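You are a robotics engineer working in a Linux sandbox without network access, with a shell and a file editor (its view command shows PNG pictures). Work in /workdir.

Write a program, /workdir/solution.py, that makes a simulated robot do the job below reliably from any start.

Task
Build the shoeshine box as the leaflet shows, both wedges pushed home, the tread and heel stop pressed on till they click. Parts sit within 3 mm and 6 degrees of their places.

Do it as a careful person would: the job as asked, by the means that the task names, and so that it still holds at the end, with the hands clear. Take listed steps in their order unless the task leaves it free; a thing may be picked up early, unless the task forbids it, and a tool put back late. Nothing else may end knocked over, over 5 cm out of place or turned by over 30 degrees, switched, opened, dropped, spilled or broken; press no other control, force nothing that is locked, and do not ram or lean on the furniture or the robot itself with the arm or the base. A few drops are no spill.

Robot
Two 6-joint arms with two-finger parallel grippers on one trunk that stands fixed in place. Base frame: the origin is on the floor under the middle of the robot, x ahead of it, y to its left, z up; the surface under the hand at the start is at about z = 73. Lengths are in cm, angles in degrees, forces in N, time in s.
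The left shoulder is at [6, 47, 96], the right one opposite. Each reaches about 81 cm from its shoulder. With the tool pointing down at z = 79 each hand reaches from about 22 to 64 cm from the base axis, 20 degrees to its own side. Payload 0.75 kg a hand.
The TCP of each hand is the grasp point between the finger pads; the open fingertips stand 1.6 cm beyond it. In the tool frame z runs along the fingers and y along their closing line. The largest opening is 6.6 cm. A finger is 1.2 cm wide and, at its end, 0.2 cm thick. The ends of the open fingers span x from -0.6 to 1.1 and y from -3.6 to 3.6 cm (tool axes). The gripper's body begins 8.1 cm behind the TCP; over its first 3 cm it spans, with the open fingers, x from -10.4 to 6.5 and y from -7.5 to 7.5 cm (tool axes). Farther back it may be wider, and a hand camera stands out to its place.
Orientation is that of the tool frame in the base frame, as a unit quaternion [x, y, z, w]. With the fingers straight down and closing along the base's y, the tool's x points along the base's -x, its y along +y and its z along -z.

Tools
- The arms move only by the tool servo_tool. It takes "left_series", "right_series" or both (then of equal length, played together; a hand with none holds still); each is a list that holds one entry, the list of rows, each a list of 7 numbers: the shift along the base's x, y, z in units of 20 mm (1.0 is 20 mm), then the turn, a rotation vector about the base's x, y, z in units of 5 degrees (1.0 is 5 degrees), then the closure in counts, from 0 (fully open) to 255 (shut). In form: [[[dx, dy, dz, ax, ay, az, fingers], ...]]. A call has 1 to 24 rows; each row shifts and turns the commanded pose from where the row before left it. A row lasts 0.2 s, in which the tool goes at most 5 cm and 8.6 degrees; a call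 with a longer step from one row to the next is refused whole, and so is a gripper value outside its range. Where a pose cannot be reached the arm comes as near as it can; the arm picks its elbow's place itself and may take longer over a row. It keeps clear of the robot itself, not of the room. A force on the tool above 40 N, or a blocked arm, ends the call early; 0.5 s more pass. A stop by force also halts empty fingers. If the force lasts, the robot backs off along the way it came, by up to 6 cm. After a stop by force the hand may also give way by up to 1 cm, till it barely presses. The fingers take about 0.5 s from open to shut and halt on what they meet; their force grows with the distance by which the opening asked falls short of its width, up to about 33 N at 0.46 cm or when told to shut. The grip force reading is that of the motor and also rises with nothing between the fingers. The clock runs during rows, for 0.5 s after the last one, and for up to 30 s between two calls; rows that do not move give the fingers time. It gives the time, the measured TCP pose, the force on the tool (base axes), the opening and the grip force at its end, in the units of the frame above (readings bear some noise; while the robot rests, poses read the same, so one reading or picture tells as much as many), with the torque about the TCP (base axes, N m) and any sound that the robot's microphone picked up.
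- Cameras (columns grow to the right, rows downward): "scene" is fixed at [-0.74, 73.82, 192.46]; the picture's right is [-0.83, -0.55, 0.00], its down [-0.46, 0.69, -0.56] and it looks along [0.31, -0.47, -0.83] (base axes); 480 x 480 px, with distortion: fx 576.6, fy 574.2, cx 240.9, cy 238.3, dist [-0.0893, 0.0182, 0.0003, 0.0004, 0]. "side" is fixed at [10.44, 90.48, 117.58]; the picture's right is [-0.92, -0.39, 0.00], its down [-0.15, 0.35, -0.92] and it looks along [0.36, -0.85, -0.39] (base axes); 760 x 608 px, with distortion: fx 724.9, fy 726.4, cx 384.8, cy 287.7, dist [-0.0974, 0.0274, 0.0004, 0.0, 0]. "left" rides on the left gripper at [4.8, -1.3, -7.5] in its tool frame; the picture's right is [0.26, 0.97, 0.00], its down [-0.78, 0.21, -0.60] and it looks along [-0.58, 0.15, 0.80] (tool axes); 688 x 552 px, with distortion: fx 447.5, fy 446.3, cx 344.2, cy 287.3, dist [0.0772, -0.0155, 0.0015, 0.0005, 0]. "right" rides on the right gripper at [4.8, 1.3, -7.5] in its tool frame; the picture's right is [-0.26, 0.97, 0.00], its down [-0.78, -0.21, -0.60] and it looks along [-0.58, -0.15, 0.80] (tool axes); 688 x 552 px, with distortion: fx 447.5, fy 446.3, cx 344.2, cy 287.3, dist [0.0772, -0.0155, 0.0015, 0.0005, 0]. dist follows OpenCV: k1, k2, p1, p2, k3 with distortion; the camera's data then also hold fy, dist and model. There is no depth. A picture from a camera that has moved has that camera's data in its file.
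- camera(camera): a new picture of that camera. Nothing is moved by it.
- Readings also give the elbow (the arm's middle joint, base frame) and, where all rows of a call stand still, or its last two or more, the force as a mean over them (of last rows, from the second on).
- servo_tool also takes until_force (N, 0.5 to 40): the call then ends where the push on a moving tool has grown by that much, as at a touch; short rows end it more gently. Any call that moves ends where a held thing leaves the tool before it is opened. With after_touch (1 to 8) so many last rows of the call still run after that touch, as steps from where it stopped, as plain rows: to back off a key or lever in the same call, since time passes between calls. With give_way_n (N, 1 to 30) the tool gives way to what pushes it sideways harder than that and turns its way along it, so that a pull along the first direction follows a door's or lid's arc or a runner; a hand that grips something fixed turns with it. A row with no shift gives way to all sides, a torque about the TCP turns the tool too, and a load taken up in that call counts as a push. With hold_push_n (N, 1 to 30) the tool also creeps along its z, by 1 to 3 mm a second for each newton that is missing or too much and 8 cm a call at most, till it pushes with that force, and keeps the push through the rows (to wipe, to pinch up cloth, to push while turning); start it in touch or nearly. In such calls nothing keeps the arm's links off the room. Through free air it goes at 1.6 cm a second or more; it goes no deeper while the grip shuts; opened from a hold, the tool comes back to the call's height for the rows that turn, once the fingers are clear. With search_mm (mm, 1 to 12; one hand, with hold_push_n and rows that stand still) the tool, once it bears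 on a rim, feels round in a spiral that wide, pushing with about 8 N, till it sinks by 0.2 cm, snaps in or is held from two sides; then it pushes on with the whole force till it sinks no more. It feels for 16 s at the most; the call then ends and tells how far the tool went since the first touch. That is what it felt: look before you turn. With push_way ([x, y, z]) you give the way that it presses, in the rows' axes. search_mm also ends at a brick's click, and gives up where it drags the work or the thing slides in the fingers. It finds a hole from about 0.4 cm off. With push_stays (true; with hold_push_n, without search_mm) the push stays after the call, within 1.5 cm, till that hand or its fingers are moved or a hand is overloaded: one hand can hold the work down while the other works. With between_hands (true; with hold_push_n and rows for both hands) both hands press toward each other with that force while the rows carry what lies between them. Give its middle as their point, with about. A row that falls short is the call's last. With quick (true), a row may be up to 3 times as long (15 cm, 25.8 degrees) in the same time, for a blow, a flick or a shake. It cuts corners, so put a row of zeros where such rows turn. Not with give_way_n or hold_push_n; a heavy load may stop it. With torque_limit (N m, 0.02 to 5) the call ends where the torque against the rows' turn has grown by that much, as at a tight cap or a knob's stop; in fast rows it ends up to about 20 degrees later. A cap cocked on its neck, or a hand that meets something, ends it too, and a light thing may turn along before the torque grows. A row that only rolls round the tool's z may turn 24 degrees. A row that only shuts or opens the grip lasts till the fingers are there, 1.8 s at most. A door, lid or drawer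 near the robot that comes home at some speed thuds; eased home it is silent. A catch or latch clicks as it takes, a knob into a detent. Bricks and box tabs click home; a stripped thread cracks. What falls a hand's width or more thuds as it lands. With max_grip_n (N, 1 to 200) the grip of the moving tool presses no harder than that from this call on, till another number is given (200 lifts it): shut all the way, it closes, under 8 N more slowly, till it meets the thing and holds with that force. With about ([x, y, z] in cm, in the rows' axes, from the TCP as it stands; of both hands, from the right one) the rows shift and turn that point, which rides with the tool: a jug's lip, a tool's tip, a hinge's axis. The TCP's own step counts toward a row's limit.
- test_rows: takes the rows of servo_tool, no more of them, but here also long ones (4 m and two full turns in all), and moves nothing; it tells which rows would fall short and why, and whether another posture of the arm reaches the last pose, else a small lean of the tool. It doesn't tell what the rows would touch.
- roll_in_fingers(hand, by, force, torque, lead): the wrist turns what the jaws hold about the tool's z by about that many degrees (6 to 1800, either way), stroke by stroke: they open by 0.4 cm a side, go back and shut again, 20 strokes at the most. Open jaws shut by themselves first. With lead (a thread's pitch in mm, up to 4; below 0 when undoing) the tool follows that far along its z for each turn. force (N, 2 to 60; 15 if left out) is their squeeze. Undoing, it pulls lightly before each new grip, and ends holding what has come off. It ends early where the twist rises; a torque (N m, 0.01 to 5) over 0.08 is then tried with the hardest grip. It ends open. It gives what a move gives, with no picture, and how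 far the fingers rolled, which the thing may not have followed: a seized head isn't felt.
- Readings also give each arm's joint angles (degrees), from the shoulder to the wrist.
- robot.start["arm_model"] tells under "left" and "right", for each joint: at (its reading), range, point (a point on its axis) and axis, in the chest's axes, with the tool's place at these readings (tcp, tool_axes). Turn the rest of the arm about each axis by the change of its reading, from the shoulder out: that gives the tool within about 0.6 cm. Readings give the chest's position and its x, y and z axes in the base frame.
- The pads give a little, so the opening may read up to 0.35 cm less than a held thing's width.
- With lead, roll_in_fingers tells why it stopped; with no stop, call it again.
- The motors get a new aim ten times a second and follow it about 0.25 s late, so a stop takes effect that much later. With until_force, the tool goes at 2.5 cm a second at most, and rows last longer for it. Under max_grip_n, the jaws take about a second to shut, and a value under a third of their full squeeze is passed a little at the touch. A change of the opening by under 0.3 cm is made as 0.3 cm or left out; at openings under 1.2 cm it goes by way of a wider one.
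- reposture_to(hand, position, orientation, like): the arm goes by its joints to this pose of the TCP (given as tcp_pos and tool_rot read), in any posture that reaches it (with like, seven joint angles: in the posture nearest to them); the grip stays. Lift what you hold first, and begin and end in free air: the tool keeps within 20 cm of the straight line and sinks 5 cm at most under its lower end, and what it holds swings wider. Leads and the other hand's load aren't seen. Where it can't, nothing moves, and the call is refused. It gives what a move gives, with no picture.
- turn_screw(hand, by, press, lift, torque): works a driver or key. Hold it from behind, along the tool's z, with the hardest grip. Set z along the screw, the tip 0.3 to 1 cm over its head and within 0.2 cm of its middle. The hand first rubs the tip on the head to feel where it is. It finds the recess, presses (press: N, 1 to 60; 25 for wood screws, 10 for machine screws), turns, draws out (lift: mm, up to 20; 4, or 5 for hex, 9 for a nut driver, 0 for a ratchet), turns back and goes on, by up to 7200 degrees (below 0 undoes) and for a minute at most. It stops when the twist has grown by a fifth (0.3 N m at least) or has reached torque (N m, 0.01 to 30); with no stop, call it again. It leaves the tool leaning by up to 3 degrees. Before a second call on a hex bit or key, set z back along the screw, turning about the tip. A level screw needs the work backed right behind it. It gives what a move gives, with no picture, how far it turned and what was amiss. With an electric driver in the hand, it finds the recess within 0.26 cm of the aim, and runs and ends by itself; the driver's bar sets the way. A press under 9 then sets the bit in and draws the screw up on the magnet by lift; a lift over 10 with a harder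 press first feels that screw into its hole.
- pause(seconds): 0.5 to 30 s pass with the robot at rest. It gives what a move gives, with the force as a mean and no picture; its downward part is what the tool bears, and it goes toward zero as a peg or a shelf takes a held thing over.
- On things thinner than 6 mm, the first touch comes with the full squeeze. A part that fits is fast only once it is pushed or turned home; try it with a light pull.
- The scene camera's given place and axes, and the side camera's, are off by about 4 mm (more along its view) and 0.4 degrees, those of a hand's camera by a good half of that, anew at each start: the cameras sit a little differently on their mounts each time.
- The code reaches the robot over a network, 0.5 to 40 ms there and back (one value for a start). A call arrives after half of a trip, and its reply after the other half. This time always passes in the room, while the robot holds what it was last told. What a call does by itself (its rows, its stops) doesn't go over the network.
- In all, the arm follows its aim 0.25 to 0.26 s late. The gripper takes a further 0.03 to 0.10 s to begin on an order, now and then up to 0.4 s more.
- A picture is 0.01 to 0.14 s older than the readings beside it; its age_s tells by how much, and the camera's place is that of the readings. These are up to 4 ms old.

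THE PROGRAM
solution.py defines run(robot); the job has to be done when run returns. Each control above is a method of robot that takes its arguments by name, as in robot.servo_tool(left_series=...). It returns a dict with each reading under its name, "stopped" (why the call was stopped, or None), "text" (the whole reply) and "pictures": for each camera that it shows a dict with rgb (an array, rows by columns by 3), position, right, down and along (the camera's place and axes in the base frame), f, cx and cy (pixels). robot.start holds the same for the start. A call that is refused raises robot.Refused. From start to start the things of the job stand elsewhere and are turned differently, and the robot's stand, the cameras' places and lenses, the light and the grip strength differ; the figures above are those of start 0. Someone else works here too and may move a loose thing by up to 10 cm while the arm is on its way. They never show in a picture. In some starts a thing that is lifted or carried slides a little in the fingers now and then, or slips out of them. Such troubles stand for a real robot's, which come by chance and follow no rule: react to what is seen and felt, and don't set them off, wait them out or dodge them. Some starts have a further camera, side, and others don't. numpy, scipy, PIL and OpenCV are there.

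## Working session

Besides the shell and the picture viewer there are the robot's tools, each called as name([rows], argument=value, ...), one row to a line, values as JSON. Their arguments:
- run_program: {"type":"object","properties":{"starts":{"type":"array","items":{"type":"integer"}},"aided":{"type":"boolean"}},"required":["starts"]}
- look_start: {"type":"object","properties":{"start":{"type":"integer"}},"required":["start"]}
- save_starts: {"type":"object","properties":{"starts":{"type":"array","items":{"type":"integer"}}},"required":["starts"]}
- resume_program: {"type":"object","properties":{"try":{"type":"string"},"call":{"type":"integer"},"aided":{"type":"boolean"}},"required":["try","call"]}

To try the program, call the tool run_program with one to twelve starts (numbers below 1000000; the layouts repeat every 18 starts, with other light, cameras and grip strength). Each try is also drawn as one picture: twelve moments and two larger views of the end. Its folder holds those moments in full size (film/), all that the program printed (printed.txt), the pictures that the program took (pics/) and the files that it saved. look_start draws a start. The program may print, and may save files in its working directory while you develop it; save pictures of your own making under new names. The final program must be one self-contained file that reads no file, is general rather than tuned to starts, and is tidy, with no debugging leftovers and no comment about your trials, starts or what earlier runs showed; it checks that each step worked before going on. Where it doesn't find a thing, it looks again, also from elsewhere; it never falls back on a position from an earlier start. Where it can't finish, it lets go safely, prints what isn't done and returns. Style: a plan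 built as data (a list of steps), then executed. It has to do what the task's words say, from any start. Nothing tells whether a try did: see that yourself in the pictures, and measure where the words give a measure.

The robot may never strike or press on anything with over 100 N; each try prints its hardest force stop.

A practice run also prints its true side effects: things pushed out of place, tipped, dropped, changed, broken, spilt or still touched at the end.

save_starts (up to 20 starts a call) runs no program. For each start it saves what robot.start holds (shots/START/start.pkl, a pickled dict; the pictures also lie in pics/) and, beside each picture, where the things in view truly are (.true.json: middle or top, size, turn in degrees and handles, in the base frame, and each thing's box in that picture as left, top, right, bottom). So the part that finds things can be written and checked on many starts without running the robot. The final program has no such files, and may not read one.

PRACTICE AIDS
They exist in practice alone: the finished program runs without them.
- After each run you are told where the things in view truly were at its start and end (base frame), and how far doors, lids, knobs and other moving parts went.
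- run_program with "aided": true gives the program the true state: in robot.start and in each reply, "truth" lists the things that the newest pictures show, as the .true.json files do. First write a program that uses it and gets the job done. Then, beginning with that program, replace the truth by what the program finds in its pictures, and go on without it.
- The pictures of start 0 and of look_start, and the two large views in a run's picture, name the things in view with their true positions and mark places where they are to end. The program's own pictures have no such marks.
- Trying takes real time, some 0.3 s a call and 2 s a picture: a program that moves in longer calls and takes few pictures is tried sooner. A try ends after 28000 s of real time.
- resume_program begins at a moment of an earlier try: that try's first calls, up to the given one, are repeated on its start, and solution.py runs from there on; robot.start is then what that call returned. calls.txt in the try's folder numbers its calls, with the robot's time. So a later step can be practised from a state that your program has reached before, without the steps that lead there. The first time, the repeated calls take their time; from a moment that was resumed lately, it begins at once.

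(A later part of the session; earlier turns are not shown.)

View /tmp/b.png

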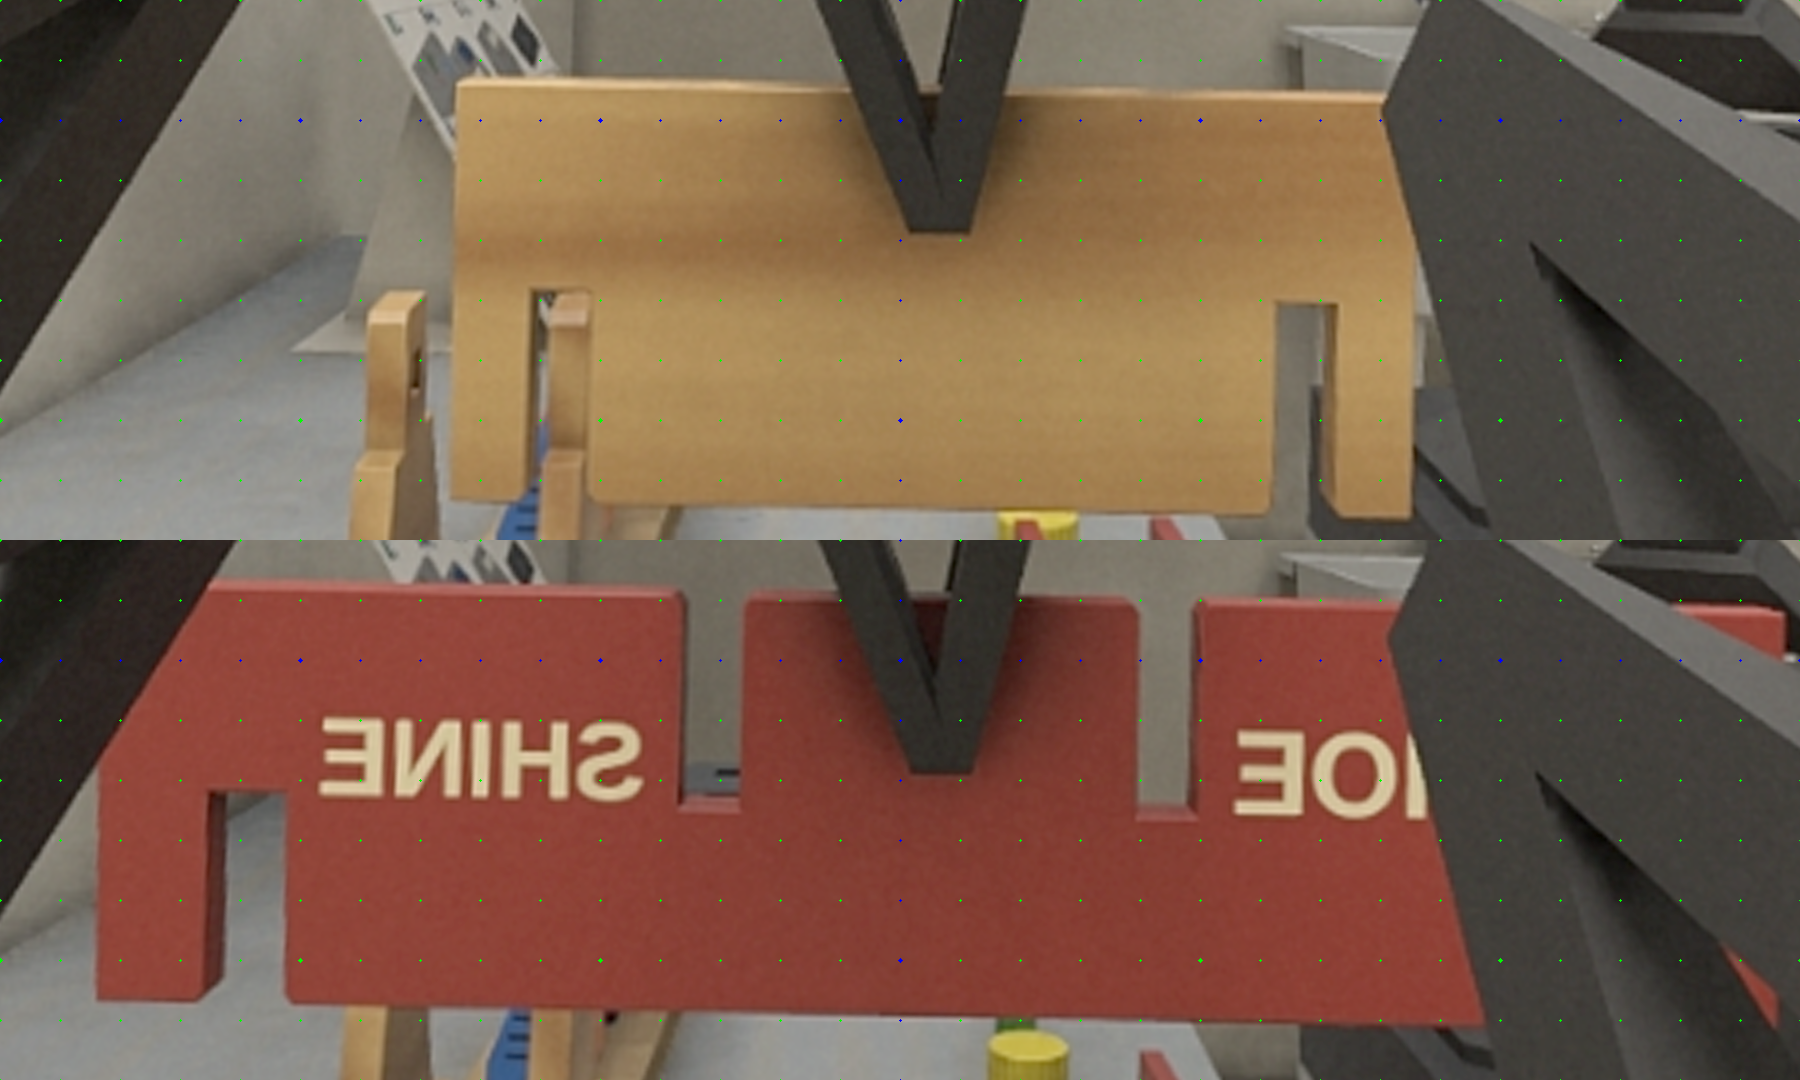

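```bash
cd /workdir
cat > /tmp/t.py <<'E'
import sys; sys.path.insert(0,'/workdir/dev')
from kin import *
np.set_printoptions(precision=1,suppress=True,linewidth=170)
for run,N in (('005_start17',8),('003_start0',34)):
  L=readlog(f'runs/{run}/log.pkl'); cmd={h:pose(L[0][2],h) for h in SIGN}; t=0
  for i,(n,kw,r) in enumerate(L[:N]):
    if n!='servo_tool': continue
    for h in SIGN:
        if h+'_series' in kw:
            rows=np.array(kw[h+'_series'][0])
            for w in rows: cmd[h]=frame(rot(np.radians(w[3:6]*5))@cmd[h][:3,:3],cmd[h][:3,3]+2*w[:3])
            M=pose(r,h); J=fk(h,joints(r,h),True); tau=[np.cross((J[0][:3,3]-p)/100,r[h+'_wrist_force'])@a+a@r[h+'_torque'] for p,a in zip(J[1],J[2])]
            print(i,h,len(rows),round(r['clock']-t-0.2*len(rows),2),(M[:3,3]-cmd[h][:3,3])*10,np.degrees(rotvec(cmd[h][:3,:3].T@M[:3,:3])),joints(r,h)-ik(h,cmd[h]),np.array(tau),[ (k,v) for k,v in r.items() if isinstance(v,str)])
    t=r['clock']
E
python3 /tmp/t.py | cut -c1-260
```

```text
1 left 3 0.7 [ 0.8 -0.2 -6.2] [-0.7  1.  -0.1] [-0.1  1.  -0.1  0.1  0.3  0.1] [-0.2  2.3  1.2 -0.1 -0.5 -0. ] []
2 left 11 0.5 [ 1.7 -3.8  2.3] [0.3 0.2 0. ] [ 0.4  0.7 -1.   0.3  0.5  0.3] [ 0.1  0.  -3.1 -0.  -1.8  0. ] []
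3 right 3 0.6 [-0.4  0.5  2.6] [-0.2 -0.1 -0.1] [ 0.  -0.1 -0.3 -0.   0.1 -0.1] [ 0.4  2.2  4.8  0.1  3.5 -0. ] []
4 right 18 0.5 [1.8 2.3 2.8] [-1.   0.6  0.3] [-0.4  0.9 -1.3  1.   1.  -0.2] [ 0.  -0.2 -3.6 -0.  -1.9  0. ] []
5 right 18 0.5 [-3.1 -4.  -1.3] [-1.8  0.7  0.7] [-0.4  0.3 -0.3  0.6  2.2 -0.1] [ 1.2  1.2  4.4 -0.5  3.3 -0.1] []
6 right 1 0.5 [-1.6 -4.5 -0.8] [-1.8  0.5  0.5] [-0.6  0.4 -0.5  0.8  2.2 -0.4] [ 1.2  0.7  3.1 -0.3  2.4 -0.1] []
7 right 1 0.5 [-1.8 -3.6 -0.5] [-1.8  0.4  0.7] [-0.5  0.4 -0.6  0.8  2.2 -0.1] [ 1.4  1.4  4.8 -0.4  3.6 -0. ] []
1 left 1 0.7 [-0.5  0.4 -3.5] [-0.2  0.2 -0. ] [ 0.   0.2  0.6  0.  -0.4  0. ] [-0.4  1.5  2.4 -0.1  0.5  0. ] []
2 left 14 0.6 [ 3.1 -2.2  2.3] [ 0.5 -0.1  0. ] [-0.   0.7 -0.9  0.5  0.3 -0. ] [ 0.2 -0.2 -2.7  0.2 -1.8  0. ] []
3 right 4 0.5 [0.7 0.8 1. ] [-0.1  0.   0.1] [-0.   0.3 -0.6  0.1  0.3  0.1] [ 0.   2.1  4.8  0.1  3.8 -0. ] []
4 right 22 0.5 [1.1 1.5 6.1] [-1.2  0.6  0.2] [-0.7  0.8 -1.8  1.1  1.8 -0.5] [ 0.  -0.1 -2.8 -0.1 -1.4  0. ] []
5 right 2 0.6 [-0.7 -0.3  2.4] [-1.2  0.5  0.2] [-1.   0.4 -0.7  1.2  1.  -0.7] [-0.   0.6  2.2 -0.2  0.6  0. ] []
6 right 24 0.5 [0.1 0.2 9.1] [-1.8 -0.8  0.6] [-0.9 -0.3 -2.5  2.7  2.1 -3.2] [ 0.1 -0.8 -1.6 -0.4  0.1  0.1] []
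7 right 13 0.5 [1.2 0.6 8.8] [-1.6 -0.7  0.5] [-0.2 -0.8 -2.1  3.8  2.  -4.1] [ 0.4 -0.6 -1.6 -0.4  0.   0.1] []
8 right 7 0.6 [ 2.3  0.8 10.5] [-1.5 -0.5  0.4] [-0.4 -2.2 -1.8  5.1  1.1 -6.3] [ 0.  -1.1 -1.3 -0.4  0.7  0.1] []
9 right 1 0.5 [ 2.3  0.7 10.4] [-1.4 -0.5  0.3] [-0.4 -2.2 -1.8  5.1  1.1 -6.3] [ 0.1 -0.9 -1.6 -0.4  0.5  0.1] []
11 right 2 0.6 [ 0.1 -2.5  3.9] [-1.8 -1.1 -0.7] [-0.1 -0.4 -1.3  3.5  1.7 -4.3] [-0.4  1.3  2.   0.6 -0.3 -0. ] []
12 right 8 0.6 [ 0.2 -2.8  5.8] [-1.4 -0.5 -0.6] [-0.4 -0.8 -0.7  1.5  1.5 -2.6] [-1.4  0.3  2.8  0.6  1.2 -0.1] []
13 right 4 0.7 [0.8 0.9 9.2] [-1.3 -0.6  0.1] [-0.6 -1.3 -1.3  2.1  1.7 -3.3] [-0.1 -0.8 -0.5 -0.4  0.7  0. ] []
14 right 1 0.6 [0.7 0.7 9. ] [-1.3 -0.6  0.1] [-0.6 -1.3 -1.3  2.1  1.6 -3.3] [ 0.2 -0.8 -0.4 -0.4  0.6 -0. ] []
16 right 2 0.6 [ 1.8 -3.2  3.2] [-2.1 -0.6 -1.1] [-0.8 -0.1 -1.   1.6  1.5 -2.9] [-0.2  1.7  1.4  0.7 -1.  -0. ] []
17 right 15 0.5 [ 0.6 -0.5  6.2] [-1.1  0.2 -0.6] [-0.4 -0.3 -0.6  0.3  1.4 -1.2] [-0.9 -0.4  2.6  0.3  1.3  0. ] []
18 right 3 0.6 [0.4 2.8 8.9] [-1.1 -0.1 -0.3] [-0.4 -0.3 -1.5  0.3  1.9 -1.3] [ 0.1 -1.3 -0.6 -0.5  0.8  0.1] []
19 right 1 0.5 [0.4 2.4 8.2] [-1.  -0.1 -0.4] [-0.4 -0.3 -1.4  0.3  1.7 -1.2] [ 0.4 -1.2 -0.9 -0.5  0.6  0. ] []
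21 right 2 0.6 [-0.1 -1.9 -2.4] [-1.8  1.  -1.1] [-0.5  1.  -0.5  0.7  1.2 -0.8] [ 0.5  1.7 -0.3  0.6 -1.6  0. ] []
22 right 9 0.6 [0.4 0.7 0.7] [-1.5  1.2 -0.3] [-0.4  1.1 -1.3  0.6  1.8 -0.5] [ 0.4  0.6 -2.7 -0.4 -1.7  0. ] []
23 right 3 0.5 [1.2 1.5 8.1] [-1.  -0.2 -0.1] [-0.4 -0.4 -1.   0.6  1.7 -0.7] [ 0.3 -1.2 -0.8 -0.3  0.6  0. ] []
24 right 1 0.5 [1.2 1.4 7.7] [-1.  -0.2 -0.1] [-0.4 -0.4 -1.   0.6  1.6 -0.7] [ 0.1 -1.3 -0.7 -0.3  0.7 -0. ] []
26 right 2 0.6 [-1.6 -1.3 -1.8] [-1.7  1.4 -0.2] [-0.5  1.2 -0.7  0.9  1.5 -0.2] [ 0.1  1.8  0.5  0.4 -1.3 -0. ] []
27 right 8 0.7 [ 0.1 -0.2  4.8] [-0.8  0.1 -0.1] [-0.3 -0.4 -0.1  0.6  0.7  0.1] [ 0.3  0.1  3.  -0.1  1.5  0. ] []
28 right 1 0.5 [-0.6  0.4  4.9] [-1.   0.1 -0.1] [-0.3 -0.3 -0.2  0.9  0.7  0.2] [-0.   0.2  3.1 -0.3  1.5  0.1] []
30 right 24 0.6 [0.1 1.3 6.7] [-0.2 -0.7  0.2] [ 0.9 -1.7 -0.8 -1.1 -0.3  3.3] [-1.2  0.3 -2.1  0.5 -1.2 -0.1] []
31 right 4 0.8 [0.6 2.2 7. ] [-0.6 -0.9  0.2] [ 2.3 -3.  -0.9 -2.  -1.8  5.6] [-1.3 -0.2 -2.6  0.6 -1.1 -0.1] []
32 right 8 0.1 [ 1.6  3.1 25.2] [-0.7 -0.2 -0. ] [  2.2 -10.2  -1.7  -7.2  -1.5  14.9] [-0.2 -0.8 -1.4  0.4  0.5 -0.1] [('right hand out of reach, approached as far as the arm can', "row 6 (row 6: the arm would meet the robot's body; short by 0.5 cm and 0.0 de
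33 right 1 0.5 [ 1.5  3.1 25.1] [-0.7 -0.3 -0.1] [  2.2 -10.2  -1.7  -7.2  -1.5  14.9] [ 0.  -0.9 -1.3  0.4  0.7 -0.1] []
```

```bash
cd /workdir; cat > /tmp/t.py <<'E'
import sys; sys.path.insert(0,'/workdir/dev')
from kin import *
np.set_printoptions(precision=2,suppress=True,linewidth=170)
L=readlog('runs/003_start0/log.pkl'); prev=L[0][2]; D=[]
for n,kw,r in L:
    if n!='servo_tool': continue
    for h in SIGN:
        if h+'_series' in kw and not any('reach' in k for k in r): D.append((h,np.array(kw[h+'_series'][0]),pose(prev,h),pose(r,h)))
    prev=r
def comp(W,f):
    R=np.eye(3)
    for w in W: R=f(w)@R
    return R
hy={'seq':lambda W:comp(W,lambda w:rot(np.radians(w))),'sum':lambda W:rot(np.radians(W.sum(0))),'xyz':lambda W:comp(W,lambda w:rz(w[2])@ry(w[1])@rx(w[0])),'zyx':lambda W:comp(W,lambda w:rx(w[0])@ry(w[1])@rz(w[2])),'round':lambda W:comp(W,lambda w:rot(np.radians(np.round(w/5,1)*5))),'round2':lambda W:comp(W,lambda w:rot(np.radians(np.round(w/5,2)*5)))}
for k,f in hy.items():
    E=np.array([np.degrees(rotvec((f(rows[:,3:6]*5)@A[:3,:3]).T@B[:3,:3])) for h,rows,A,B in D if len(rows)>10])
    print(k,E.std(0),E.mean(0))
for h in SIGN:
    cmd=pose(L[0][2],h); out=[]
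    for hh,rows,A,B in D:
        if hh==h:
            cmd=frame(hy['seq'](rows[:,3:6]*5)@cmd[:3,:3],cmd[:3,3]+2*rows[:,:3].sum(0))
            if len(rows)==1 and h=='left': out.append(np.r_[ik(h,cmd)[5],np.degrees(rotvec(cmd[:3,:3].T@B[:3,:3])),np.degrees(rotvec(B[:3,:3]@cmd[:3,:3].T))])
print(np.array(out)[:0])
cmd=pose(L[0][2],'left')
for hh,rows,A,B in D:
    if hh=='left':
        cmd=frame(hy['seq'](rows[:,3:6]*5)@cmd[:3,:3],cmd[:3,3]+2*rows[:,:3].sum(0))
        if np.abs(rows).max()<1e-6: print(np.round(ik('left',cmd)[5]),np.degrees(rotvec(cmd[:3,:3].T@B[:3,:3])),np.degrees(rotvec(B[:3,:3]@cmd[:3,:3].T)))
E
python3 /tmp/t.py | head -30
```

```text
seq [1.33 1.75 0.84] [0.01 0.13 0.02]
sum [5.53 3.83 3.44] [-0.1   0.21 -0.01]
xyz [1.68 1.81 0.97] [ 0.02  0.25 -0.1 ]
zyx [1.88 1.89 1.08] [-0.    0.02  0.14]
round [1.76 1.92 1.57] [0.04 0.15 0.19]
round2 [1.33 1.75 0.84] [-0.01  0.13  0.02]
[]
-122.0 [ 0.66 -1.6   0.01] [0.68 1.39 0.78]
-114.0 [ 1.66 -1.93  0.8 ] [1.6  2.04 0.64]
-98.0 [ 1.74 -0.99  1.05] [1.45 1.6  0.67]
76.0 [-0.43 -0.96 -0.7 ] [1.12 0.43 0.41]
79.0 [-0.63 -0.63 -1.09] [1.09 0.69 0.57]
83.0 [-1.44 -0.81 -1.74] [1.8  1.47 0.61]
93.0 [-0.61 -1.71 -0.86] [1.76 0.89 0.41]
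139.0 [-0.5  -2.43 -0.37] [1.89 1.58 0.46]
-102.0 [ 1.12 -1.42  0.2 ] [1.32 0.91 0.85]
-96.0 [ 0.76 -1.3   0.14] [0.89 1.09 0.56]
73.0 [-0.11 -1.05 -0.21] [ 0.83 -0.63  0.27]
131.0 [ 0.24 -1.25 -0.09] [1.22 0.09 0.37]
-95.0 [ 0.69 -1.45  0.07] [-0.28  1.42  0.72]
-89.0 [ 0.83 -0.9   0.58] [0.05 1.33 0.21]
-67.0 [ 0.68 -0.55  0.46] [-0.29  0.93  0.16]
39.0 [ 0.15 -0.62 -0.27] [ 0.51 -0.06  0.46]
58.0 [ 0.05 -0.59 -0.31] [0.57 0.09 0.34]
63.0 [-0.17 -0.89 -0.36] [0.91 0.19 0.3 ]
65.0 [ 0.08 -0.99 -0.26] [0.92 0.18 0.4 ]
68.0 [-0.13 -0.81  0.12] [0.74 0.37 0.09]
80.0 [ 0.3  -0.98 -0.18] [0.91 0.23 0.44]
98.0 [ 0.19 -1.2   0.07] [0.81 0.81 0.41]
-73.0 [ 1.32 -0.56  0.35] [-0.4   1.25  0.69]
```

```bash
cd /workdir; ls; cat dev/kin.py; cat dev/sheet.py; ls runs
```

```text
dev
pics
runs
shots
solution.py
start0
import numpy as np, cv2, time, pickle
from scipy.spatial.transform import Rotation as Rot
def rot(v):
    return cv2.Rodrigues(np.asarray(v, float))[0]
def rotvec(R):
    return Rot.from_matrix(R).as_rotvec()
def rx(a): return rot([np.radians(a),0,0])
def ry(a): return rot([0,np.radians(a),0])
def rz(a): return rot([0,0,np.radians(a)])
def frame(R=None,p=(0,0,0)):
    T=np.eye(4)
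    if R is not None: T[:3,:3]=R
    T[:3,3]=p
    return T
def inv(T):
    return frame(T[:3,:3].T,-T[:3,:3].T@T[:3,3])
def unit(v):
    v=np.asarray(v,float); return v/np.linalg.norm(v)
def apply(T,P): return np.asarray(P,float)@T[:3,:3].T+T[:3,3]
SIGN={'left':-1,'right':1}
SH={'left':np.array([6,47,96.]),'right':np.array([6,-47,96.])}
L1,L2,L3,A0=30.585,30.0,20.0,11.23
TOOL=np.array([[0,0,1.],[0,1,0],[-1,0,0]])
LO=np.array([-175,-104,14,-175,-105,-175.]);HI=np.array([175,70,178,175,126,175.])
def fk(h,q,full=False):
    s=SIGN[h]
    R1=rz(s*q[0]); R2=R1@ry(q[1]); e=SH[h]+R2@ry(A0)@[0,0,L1]
    R3=R2@ry(q[2]-90); w=e+R3@[L2,0,0]
    R4=R3@rx(s*q[3]); R5=R4@ry(q[4]); R6=R5@rx(s*q[5])
    T=frame(R6@TOOL,w+R6@[L3,0,0])
    if full:
        return T,np.array([SH[h],SH[h],e,w,w,w]),np.array([[0,0,s],R1[:,1],R1[:,1],s*R3[:,0],R4[:,1],s*R5[:,0]])
    return T
def ik(h,T,near=None):
    s=SIGN[h]; w=T[:3,3]-L3*T[:3,2]-SH[h]
    r=np.hypot(w[0],w[1]); d=np.linalg.norm(w)
    c=(d*d-L1*L1-L2*L2)/(2*L1*L2)
    if abs(c)>1: return None
    b=np.arccos(c); a=np.arctan2(r,w[2])-np.arctan2(L2*np.sin(b),L1+L2*c)
    hd=np.degrees(np.arctan2(w[1],w[0])); q2=np.degrees(a)-A0; q3=np.degrees(b)+A0
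    M=(rz(hd)@ry(q2+q3-90)).T@T[:3,:3]@TOOL.T
    q5=np.degrees(np.arccos(np.clip(M[0,0],-1,1))); q4=np.degrees(np.arctan2(M[1,0],-M[2,0])); q6=np.degrees(np.arctan2(M[0,1],M[0,2]))
    q=np.array([s*hd,q2,q3,s*q4,q5,s*q6])
    return q if (q>LO).all() and (q<HI).all() else None
def joints(r,h): return np.array(r[h+'_joint angles'])[[0,1,3,4,5,6]]
def pose(r,h): return frame(Rot.from_quat(r[h+'_tool_rot']).as_matrix(),r[h+'_tcp_pos'])
def mount(h):
    s=SIGN[h]
    z=unit([-0.58,-0.155*s,0.80]); x=unit(np.cross([-0.78,-0.21*s,-0.60],z)); y=np.cross(z,x)
    return frame(np.c_[x,y,z],[4.8,1.3*s,-7.5])
def campose(p): return frame(Rot.from_matrix(np.c_[p['right'],p['down'],p['along']]).as_matrix(),p['position'])
class Log:
    def __init__(s,robot):
        s.robot=robot; s.start=robot.start; s.Refused=robot.Refused; s.f=open('log.pkl','wb'); s.n=0
        s.put('start',{},robot.start)
    def put(s,name,kw,r):
        r=dict(r); r.pop('text',None)
        r['pictures']={c:{k:(v if k!='rgb' else cv2.imencode('.png',v[...,::-1],[cv2.IMWRITE_PNG_COMPRESSION,1])[1]) for k,v in p.items()} for c,p in r['pictures'].items()}
        pickle.dump((name,kw,r),s.f); s.f.flush()
    def __getattr__(s,name):
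        def call(**kw):
            r=getattr(s.robot,name)(**kw); s.n+=1; s.put(name,kw,r); return r
        return call
def readlog(path):
    out=[]
    with open(path,'rb') as f:
        while True:
            try: out.append(pickle.load(f))
            except EOFError: return out
def rgb(p): return cv2.imdecode(p['rgb'],1)[...,::-1] if p['rgb'].ndim<3 else p['rgb']
class Simple:
    def __init__(s,robot):
        s.robot=robot; s.r=robot.start; s.cmd={h:pose(s.r,h) for h in SIGN}; s.grip={h:0 for h in SIGN}
    def rows(s,h,T,step=3,turn=6):
        T0=s.cmd[h]; d=T[:3,3]-T0[:3,3]; w=np.degrees(rotvec(T[:3,:3]@T0[:3,:3].T))
        n=int(np.ceil(max(np.linalg.norm(d)/step,np.linalg.norm(w)/turn,1)))
        return [[*map(float,d/n/2),*map(float,w/n/5),s.grip[h]]]*n
    def go(s,h,T,step=3,turn=6,**kw):
        rows=s.rows(h,T,step,turn)
        for k in range(0,len(rows),24):
            s.r=s.robot.servo_tool(**{h+'_series':[rows[k:k+24]]},**kw)
            if s.r['stopped']: print('stopped',s.r['stopped']); s.cmd[h]=pose(s.r,h); return s.r
        s.cmd[h]=T; return s.r
    def goq(s,h,T):
        q0=ik(h,s.cmd[h]); q1=ik(h,T); n=int(np.ceil(np.abs(q1-q0).max()/3.5))+1; rows=[]
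        for k in range(1,n+1):
            Tk=fk(h,q0+(q1-q0)*k/n); rows+=s.rows(h,Tk,4.5,8); s.cmd[h]=Tk
        for k in range(0,len(rows),24):
            s.r=s.robot.servo_tool(**{h+'_series':[rows[k:k+24]]})
            if s.r['stopped']: print('stopped',s.r['stopped']); s.cmd[h]=pose(s.r,h); return s.r
        return s.r
    def err(s,h,T=None):
        T=s.cmd[h] if T is None else T; M=pose(s.r,h)
        return np.r_[(M[:3,3]-T[:3,3])*10,np.degrees(rotvec(M[:3,:3]@T[:3,:3].T))]
def view(h,target,az,el,dist,roll=0):
    """tool pose whose camera looks at target along heading az, el below level"""
    z=rz(az)@ry(el)@[1,0,0]; x=rz(az)@[0,1,0]; C=frame(np.c_[x,np.cross(z,x),z]@rz(roll),np.array(target)-dist*z)
    return C@inv(mount(h))
def project(p,C,P):
    Q=apply(inv(C),P); x=Q[...,0]/Q[...,2]; y=Q[...,1]/Q[...,2]; k1,k2,p1,p2,k3=p['dist']; r2=x*x+y*y; g=1+r2*(k1+r2*k2)
    return np.stack([p['f']*(x*g+2*p1*x*y+p2*(r2+2*x*x))+p['cx'],p['fy']*(y*g+p1*(r2+2*y*y)+2*p2*x*y)+p['cy']],-1)
import sys; sys.path.insert(0,'/workdir/dev')
from kin import *
def pics(run):
    out=[]
    for i,(n,kw,r) in enumerate(readlog(f'/workdir/runs/{run}/log.pkl')):
        for c,p in r['pictures'].items(): out.append((i,c,p))
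    return out
def sheet(ims,cols,scale,path='/tmp/a.png'):
    H=max(i.shape[0] for i in ims); W=max(i.shape[1] for i in ims)
    ims=[cv2.copyMakeBorder(i,0,H-i.shape[0],0,W-i.shape[1],0) for i in ims]
    ims=[cv2.resize(i,None,fx=scale,fy=scale,interpolation=cv2.INTER_AREA if scale<1 else cv2.INTER_CUBIC) for i in ims]
    while len(ims)%cols: ims.append(ims[0]*0)
    cv2.imwrite(path,np.vstack([np.hstack(ims[k:k+cols]) for k in range(0,len(ims),cols)]))
if __name__=='__main__':
    P=pics(sys.argv[1]); sel=eval('np.r_['+sys.argv[2]+']'); ims=[]
    for k in sel:
        if k>=len(P): continue
        i,c,p=P[k]; im=rgb(p)[...,::-1].copy()
        cv2.putText(im,f'{k} {c} c{i}',(5,28),0,0.9,(0,255,255),2); ims.append(im)
    sheet(ims,int(sys.argv[3]),float(sys.argv[4]),sys.argv[5] if len(sys.argv)>5 else '/tmp/a.png')
002_start0
003_start0
003_start17
004_start17
005_start17
```

View /workdir/start0/pics/000_scene.png

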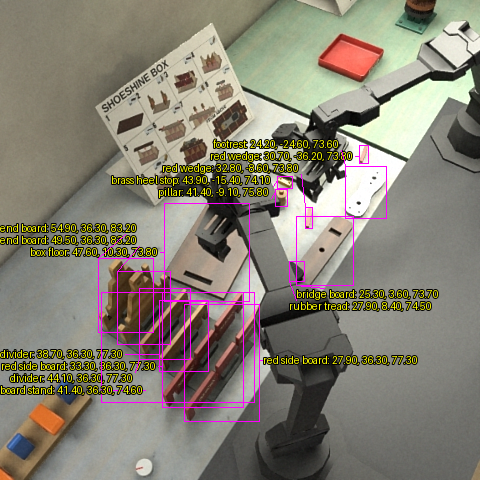

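View /workdir/start0/pics/000_side.png

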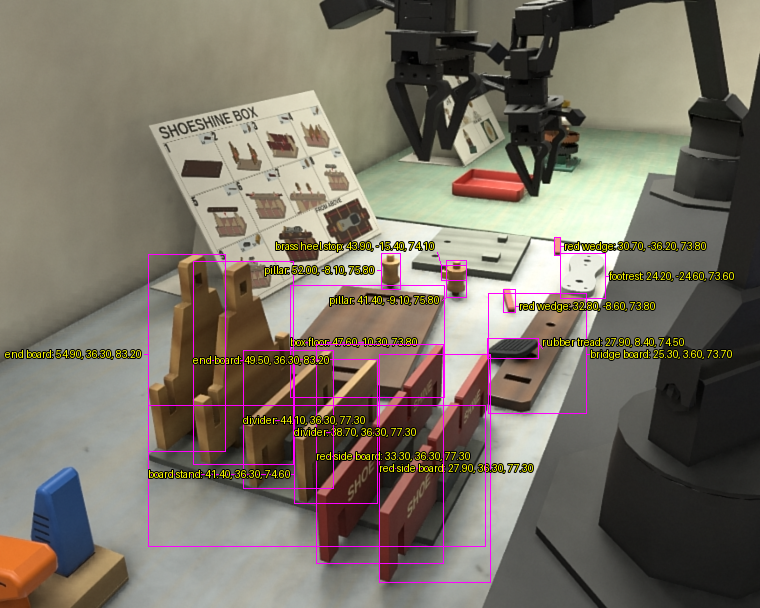

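```bash
cd /workdir; cat /tmp/ls.py; python3 - <<'E'
import json
t=json.load(open('/workdir/shots/0/pics/000_scene.true.json')); print(str(t)[:1500])
E
cat dev/sfm.py | head -60; cat /tmp/fit1.py | head -80
```

```text
import json,pickle,glob
for s in range(18):
    d=pickle.load(open(f'shots/{s}/start.pkl','rb'))
    t=json.load(open(f'shots/{s}/pics/000_scene.true.json'))
    print('==',s,list(d['pictures']),d['left_tcp_pos'],d['right_tcp_pos'],d['chest position'],d['pictures']['scene']['position'],d['pictures']['side']['position'] if 'side' in d['pictures'] else None, d['arm_model']['left']['point'][1])
    for th in t['things']:
        print('   ',th['name'].ljust(16),th['centre'],th['size'],th['yaw'],th['tilt'],th['foot_top_z'], {k:v for k,v in th.items() if k not in('name','centre','size','yaw','tilt','foot_top_z','box')} or '')
{'time_s': 0.0, 'things': [{'name': 'box floor', 'centre': [47.6, 10.3, 73.8], 'size': [28.0, 16.0, 1.7], 'yaw': -81.0, 'tilt': 0, 'foot_top_z': [73.0, 74.7], 'box': [164, 203, 249, 301]}, {'name': 'red side board', 'centre': [27.9, 36.3, 77.3], 'size': [28.0, 0.9, 7.0], 'yaw': -90.0, 'tilt': 0, 'foot_top_z': [73.8, 80.8], 'box': [184, 304, 259, 421]}, {'name': 'red side board', 'centre': [33.3, 36.3, 77.3], 'size': [28.0, 0.9, 7.0], 'yaw': -90.0, 'tilt': 0, 'foot_top_z': [73.8, 80.8], 'box': [162, 292, 243, 407]}, {'name': 'divider', 'centre': [38.7, 36.3, 77.3], 'size': [16.0, 0.9, 7.0], 'yaw': -90.0, 'tilt': 0, 'foot_top_z': [73.8, 80.8], 'box': [159, 300, 208, 371]}, {'name': 'divider', 'centre': [44.1, 36.3, 77.3], 'size': [16.0, 0.9, 7.0], 'yaw': -90.0, 'tilt': 0, 'foot_top_z': [73.8, 80.8], 'box': [139, 288, 190, 359]}, {'name': 'end board', 'centre': [49.5, 36.3, 83.2], 'size': [16.0, 1.2, 18.9], 'yaw': -90.0, 'tilt': 0, 'foot_top_z':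 [73.8, 92.7], 'box': [117, 271, 170, 344]}, {'name': 'end board', 'centre': [54.9, 36.3, 83.2], 'size': [16.0, 1.2, 18.9], 'yaw': -90.0, 'tilt': 0, 'foot_top_z': [73.8, 92.7], 'box': [98, 258, 153, 332]}, {'name': 'bridge board', 'centre': [25.3, 3.6, 73.7], 'size': [33.0, 5.5, 1.4], 'yaw': -92.0, 'tilt': 0, 'foot_top_z': [73.0, 74.4], 'box': [296, 216, 353, 285]}, {'name': 'red wedge', 'centre': [32.8, -8.6, 73.8], 'size': [5.6, 1.0, 1.6], 'yaw': -67.0, 'tilt': 0, 'foot_top_z': [73.0, 74.6], 'box': [305, 207, 312, 228]}, {'name': 'pilla
import sys; sys.path.insert(0,'/workdir/dev')
from sheet import *
import scipy.sparse as sp, scipy.sparse.linalg as spl
np.set_printoptions(precision=2,suppress=True,linewidth=170)
run=sys.argv[1]
L=readlog(f'/workdir/runs/{run}/log.pkl'); V=[]; last=L[0][2]
for n,kw,r in L:
    if 'left_tcp_pos' in r: last=r
    for c,p in r['pictures'].items():
        if c in SIGN: V.append(dict(h=c,p=p,C=campose(p),q=joints(last,c),T=pose(last,c),F=last[c+'_wrist_force'],M=last[c+'_torque']))
mask={}
for h in SIGN:
    m=np.percentile([rgb(v['p']).max(2) for v in V if v['h']==h][::2],70,axis=0)<75
    mask[h]=(cv2.dilate(m.astype(np.uint8),np.ones((21,21)))==0).astype(np.uint8)
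sift=cv2.SIFT_create(1500,contrastThreshold=0.008,edgeThreshold=8)
for v in V:
    p=v['p']; g=cv2.GaussianBlur(cv2.cvtColor(rgb(p),cv2.COLOR_RGB2GRAY),(0,0),0.8)
    k,d=sift.detectAndCompute(g,mask[v['h']]); u=np.array([a.pt for a in k])-0.25
    K=np.array([[p['f'],0,p['cx']],[0,p['fy'],p['cy']],[0,0,1]])
    v['x']=cv2.undistortPoints(u[:,None],K,np.array(p['dist']))[:,0]; v['d']=np.sqrt(d/d.sum(1,keepdims=True)).astype(np.float32); v['s']=np.array([a.size for a in k])
    ray=np.c_[v['x'],np.ones(len(u))]@v['C'][:3,:3].T; v['g']=v['C'][:3,3]+ray*((74-v['C'][2,3])/np.minimum(ray[:,2],-0.05))[:,None]
pairs=[]
for i in range(len(V)):
    for j in range(i):
        a,b=V[i],V[j]
        if np.linalg.norm(np.median(a['g'],0)-np.median(b['g'],0))>30: continue
        S=a['d']@b['d'].T; o=np.argmax(S,1); s1=S[np.arange(len(o)),o]; back=np.argmax(S,0); S[np.arange(len(o)),o]=0; s2=S.max(1)
        ok=(np.sqrt(2-2*s1+1e-6)<0.75*np.sqrt(2-2*s2+1e-6))&(back[o]==np.arange(len(o)))&(np.linalg.norm(a['g']-b['g'][o],axis=1)<25)
        ia=np.flatnonzero(ok); ib=o[ok]
        if len(ia)<14: continue
        E,inl=cv2.findEssentialMat(a['x'][ia],b['x'][ib],np.eye(3),cv2.RANSAC,0.999,1.0/447)
        if inl is None or inl.sum()<14: continue
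        inl=inl.ravel()>0; pairs.append((i,j,ia[inl],ib[inl]))
print(len(pairs),'pairs')
I=np.concatenate([[i]*len(a) for i,j,a,b in pairs]); J=np.concatenate([[j]*len(a) for i,j,a,b in pairs])
xa=np.concatenate([V[i]['x'][a] for i,j,a,b in pairs]); xb=np.concatenate([V[j]['x'][b] for i,j,a,b in pairs])
sz=np.concatenate([V[i]['s'][a]+V[j]['s'][b] for i,j,a,b in pairs])/2
for v in V: v.pop('d'); v.pop('g'); v.pop('p')
pickle.dump((V,I,J,xa,xb,sz),open(f'/tmp/sfm_{run}.pkl','wb')); print(len(I),np.bincount(np.r_[I,J]))
import sys; sys.path.insert(0,'/workdir/dev')
from kin import *
from scipy.optimize import least_squares
np.set_printoptions(precision=2,suppress=True,linewidth=170)
for run in ('003_start0','003_start17'):
  V,I,J,xa,xb,sz=pickle.load(open(f'/tmp/sfm_{run}.pkl','rb'))
  for v in V:
    v['q']=ik(v['h'],v['T']) if ik(v['h'],v['T']) is not None else v['q']
    T,P,A=fk(v['h'],v['q'],True); v['X']=inv(T)@v['C']
    ms=[(0.8,(P[1]+P[2])/2,1),(0.55,(P[2]+P[3])/2,2),(0.9,apply(T,[0.5,0,-11]),5)]
    v['tau']=np.array([sum(np.cross((c-P[j])/100,[0,0,-9.81*m])@A[j] for m,c,l in ms if l>=j) for j in range(6)])
  a=np.c_[xa,np.ones(len(xa))]; b=np.c_[xb,np.ones(len(xa))]
  def cams(x):
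    out=[]
    for v in V:
        y=x[:24] if v['h']=='left' else x[24:]
        out.append(fk(v['h'],v['q']+y[:6]+y[6:12]*v['tau'])@frame(rot(np.radians(y[12:15])),y[15:18])@v['X']@frame(rot(np.radians(y[18:21])),y[21:24]))
    return np.array(out)
  def epi(C):
    ra=np.einsum('nij,nj->ni',C[I,:3,:3],a); rb=np.einsum('nij,nj->ni',C[J,:3,:3],b); t=C[J,:3,3]-C[I,:3,3]
    na=np.cross(t,rb); nb=np.cross(t,ra)
    return 447*(ra*na).sum(1)/np.sqrt((na*na).sum(1)+(nb*nb).sum(1))
  for name,sg in [('offs',[3]*6+[1e-3]*6+[1e-3]*6+[.3]*3+[.2]*3),('tool',[1e-3]*12+[4]*3+[.5]*3+[.3]*3+[.2]*3),('offs+sag',[3]*6+[1,1,1,3,3,3]+[1e-3]*6+[.3]*3+[.2]*3),('all',[3]*6+[1,1,1,3,3,3]+[4]*3+[.5]*3+[.3]*3+[.2]*3)]:
    sg=np.tile(sg,2); x=np.zeros(48)
    for fs in (10,3,1):
        x=least_squares(lambda x:np.r_[np.arcsinh(epi(cams(x*sg))/fs)*.3,x],x,max_nfev=8).x
    e=epi(cams(x*sg)); print(run,name,'med',np.median(np.abs(e))); print((x*sg).reshape(2,24))
```

```bash
cd /workdir; python3 dev/sheet.py 003_start0 4:74:6 4 0.55
```

```text
(no output)
```

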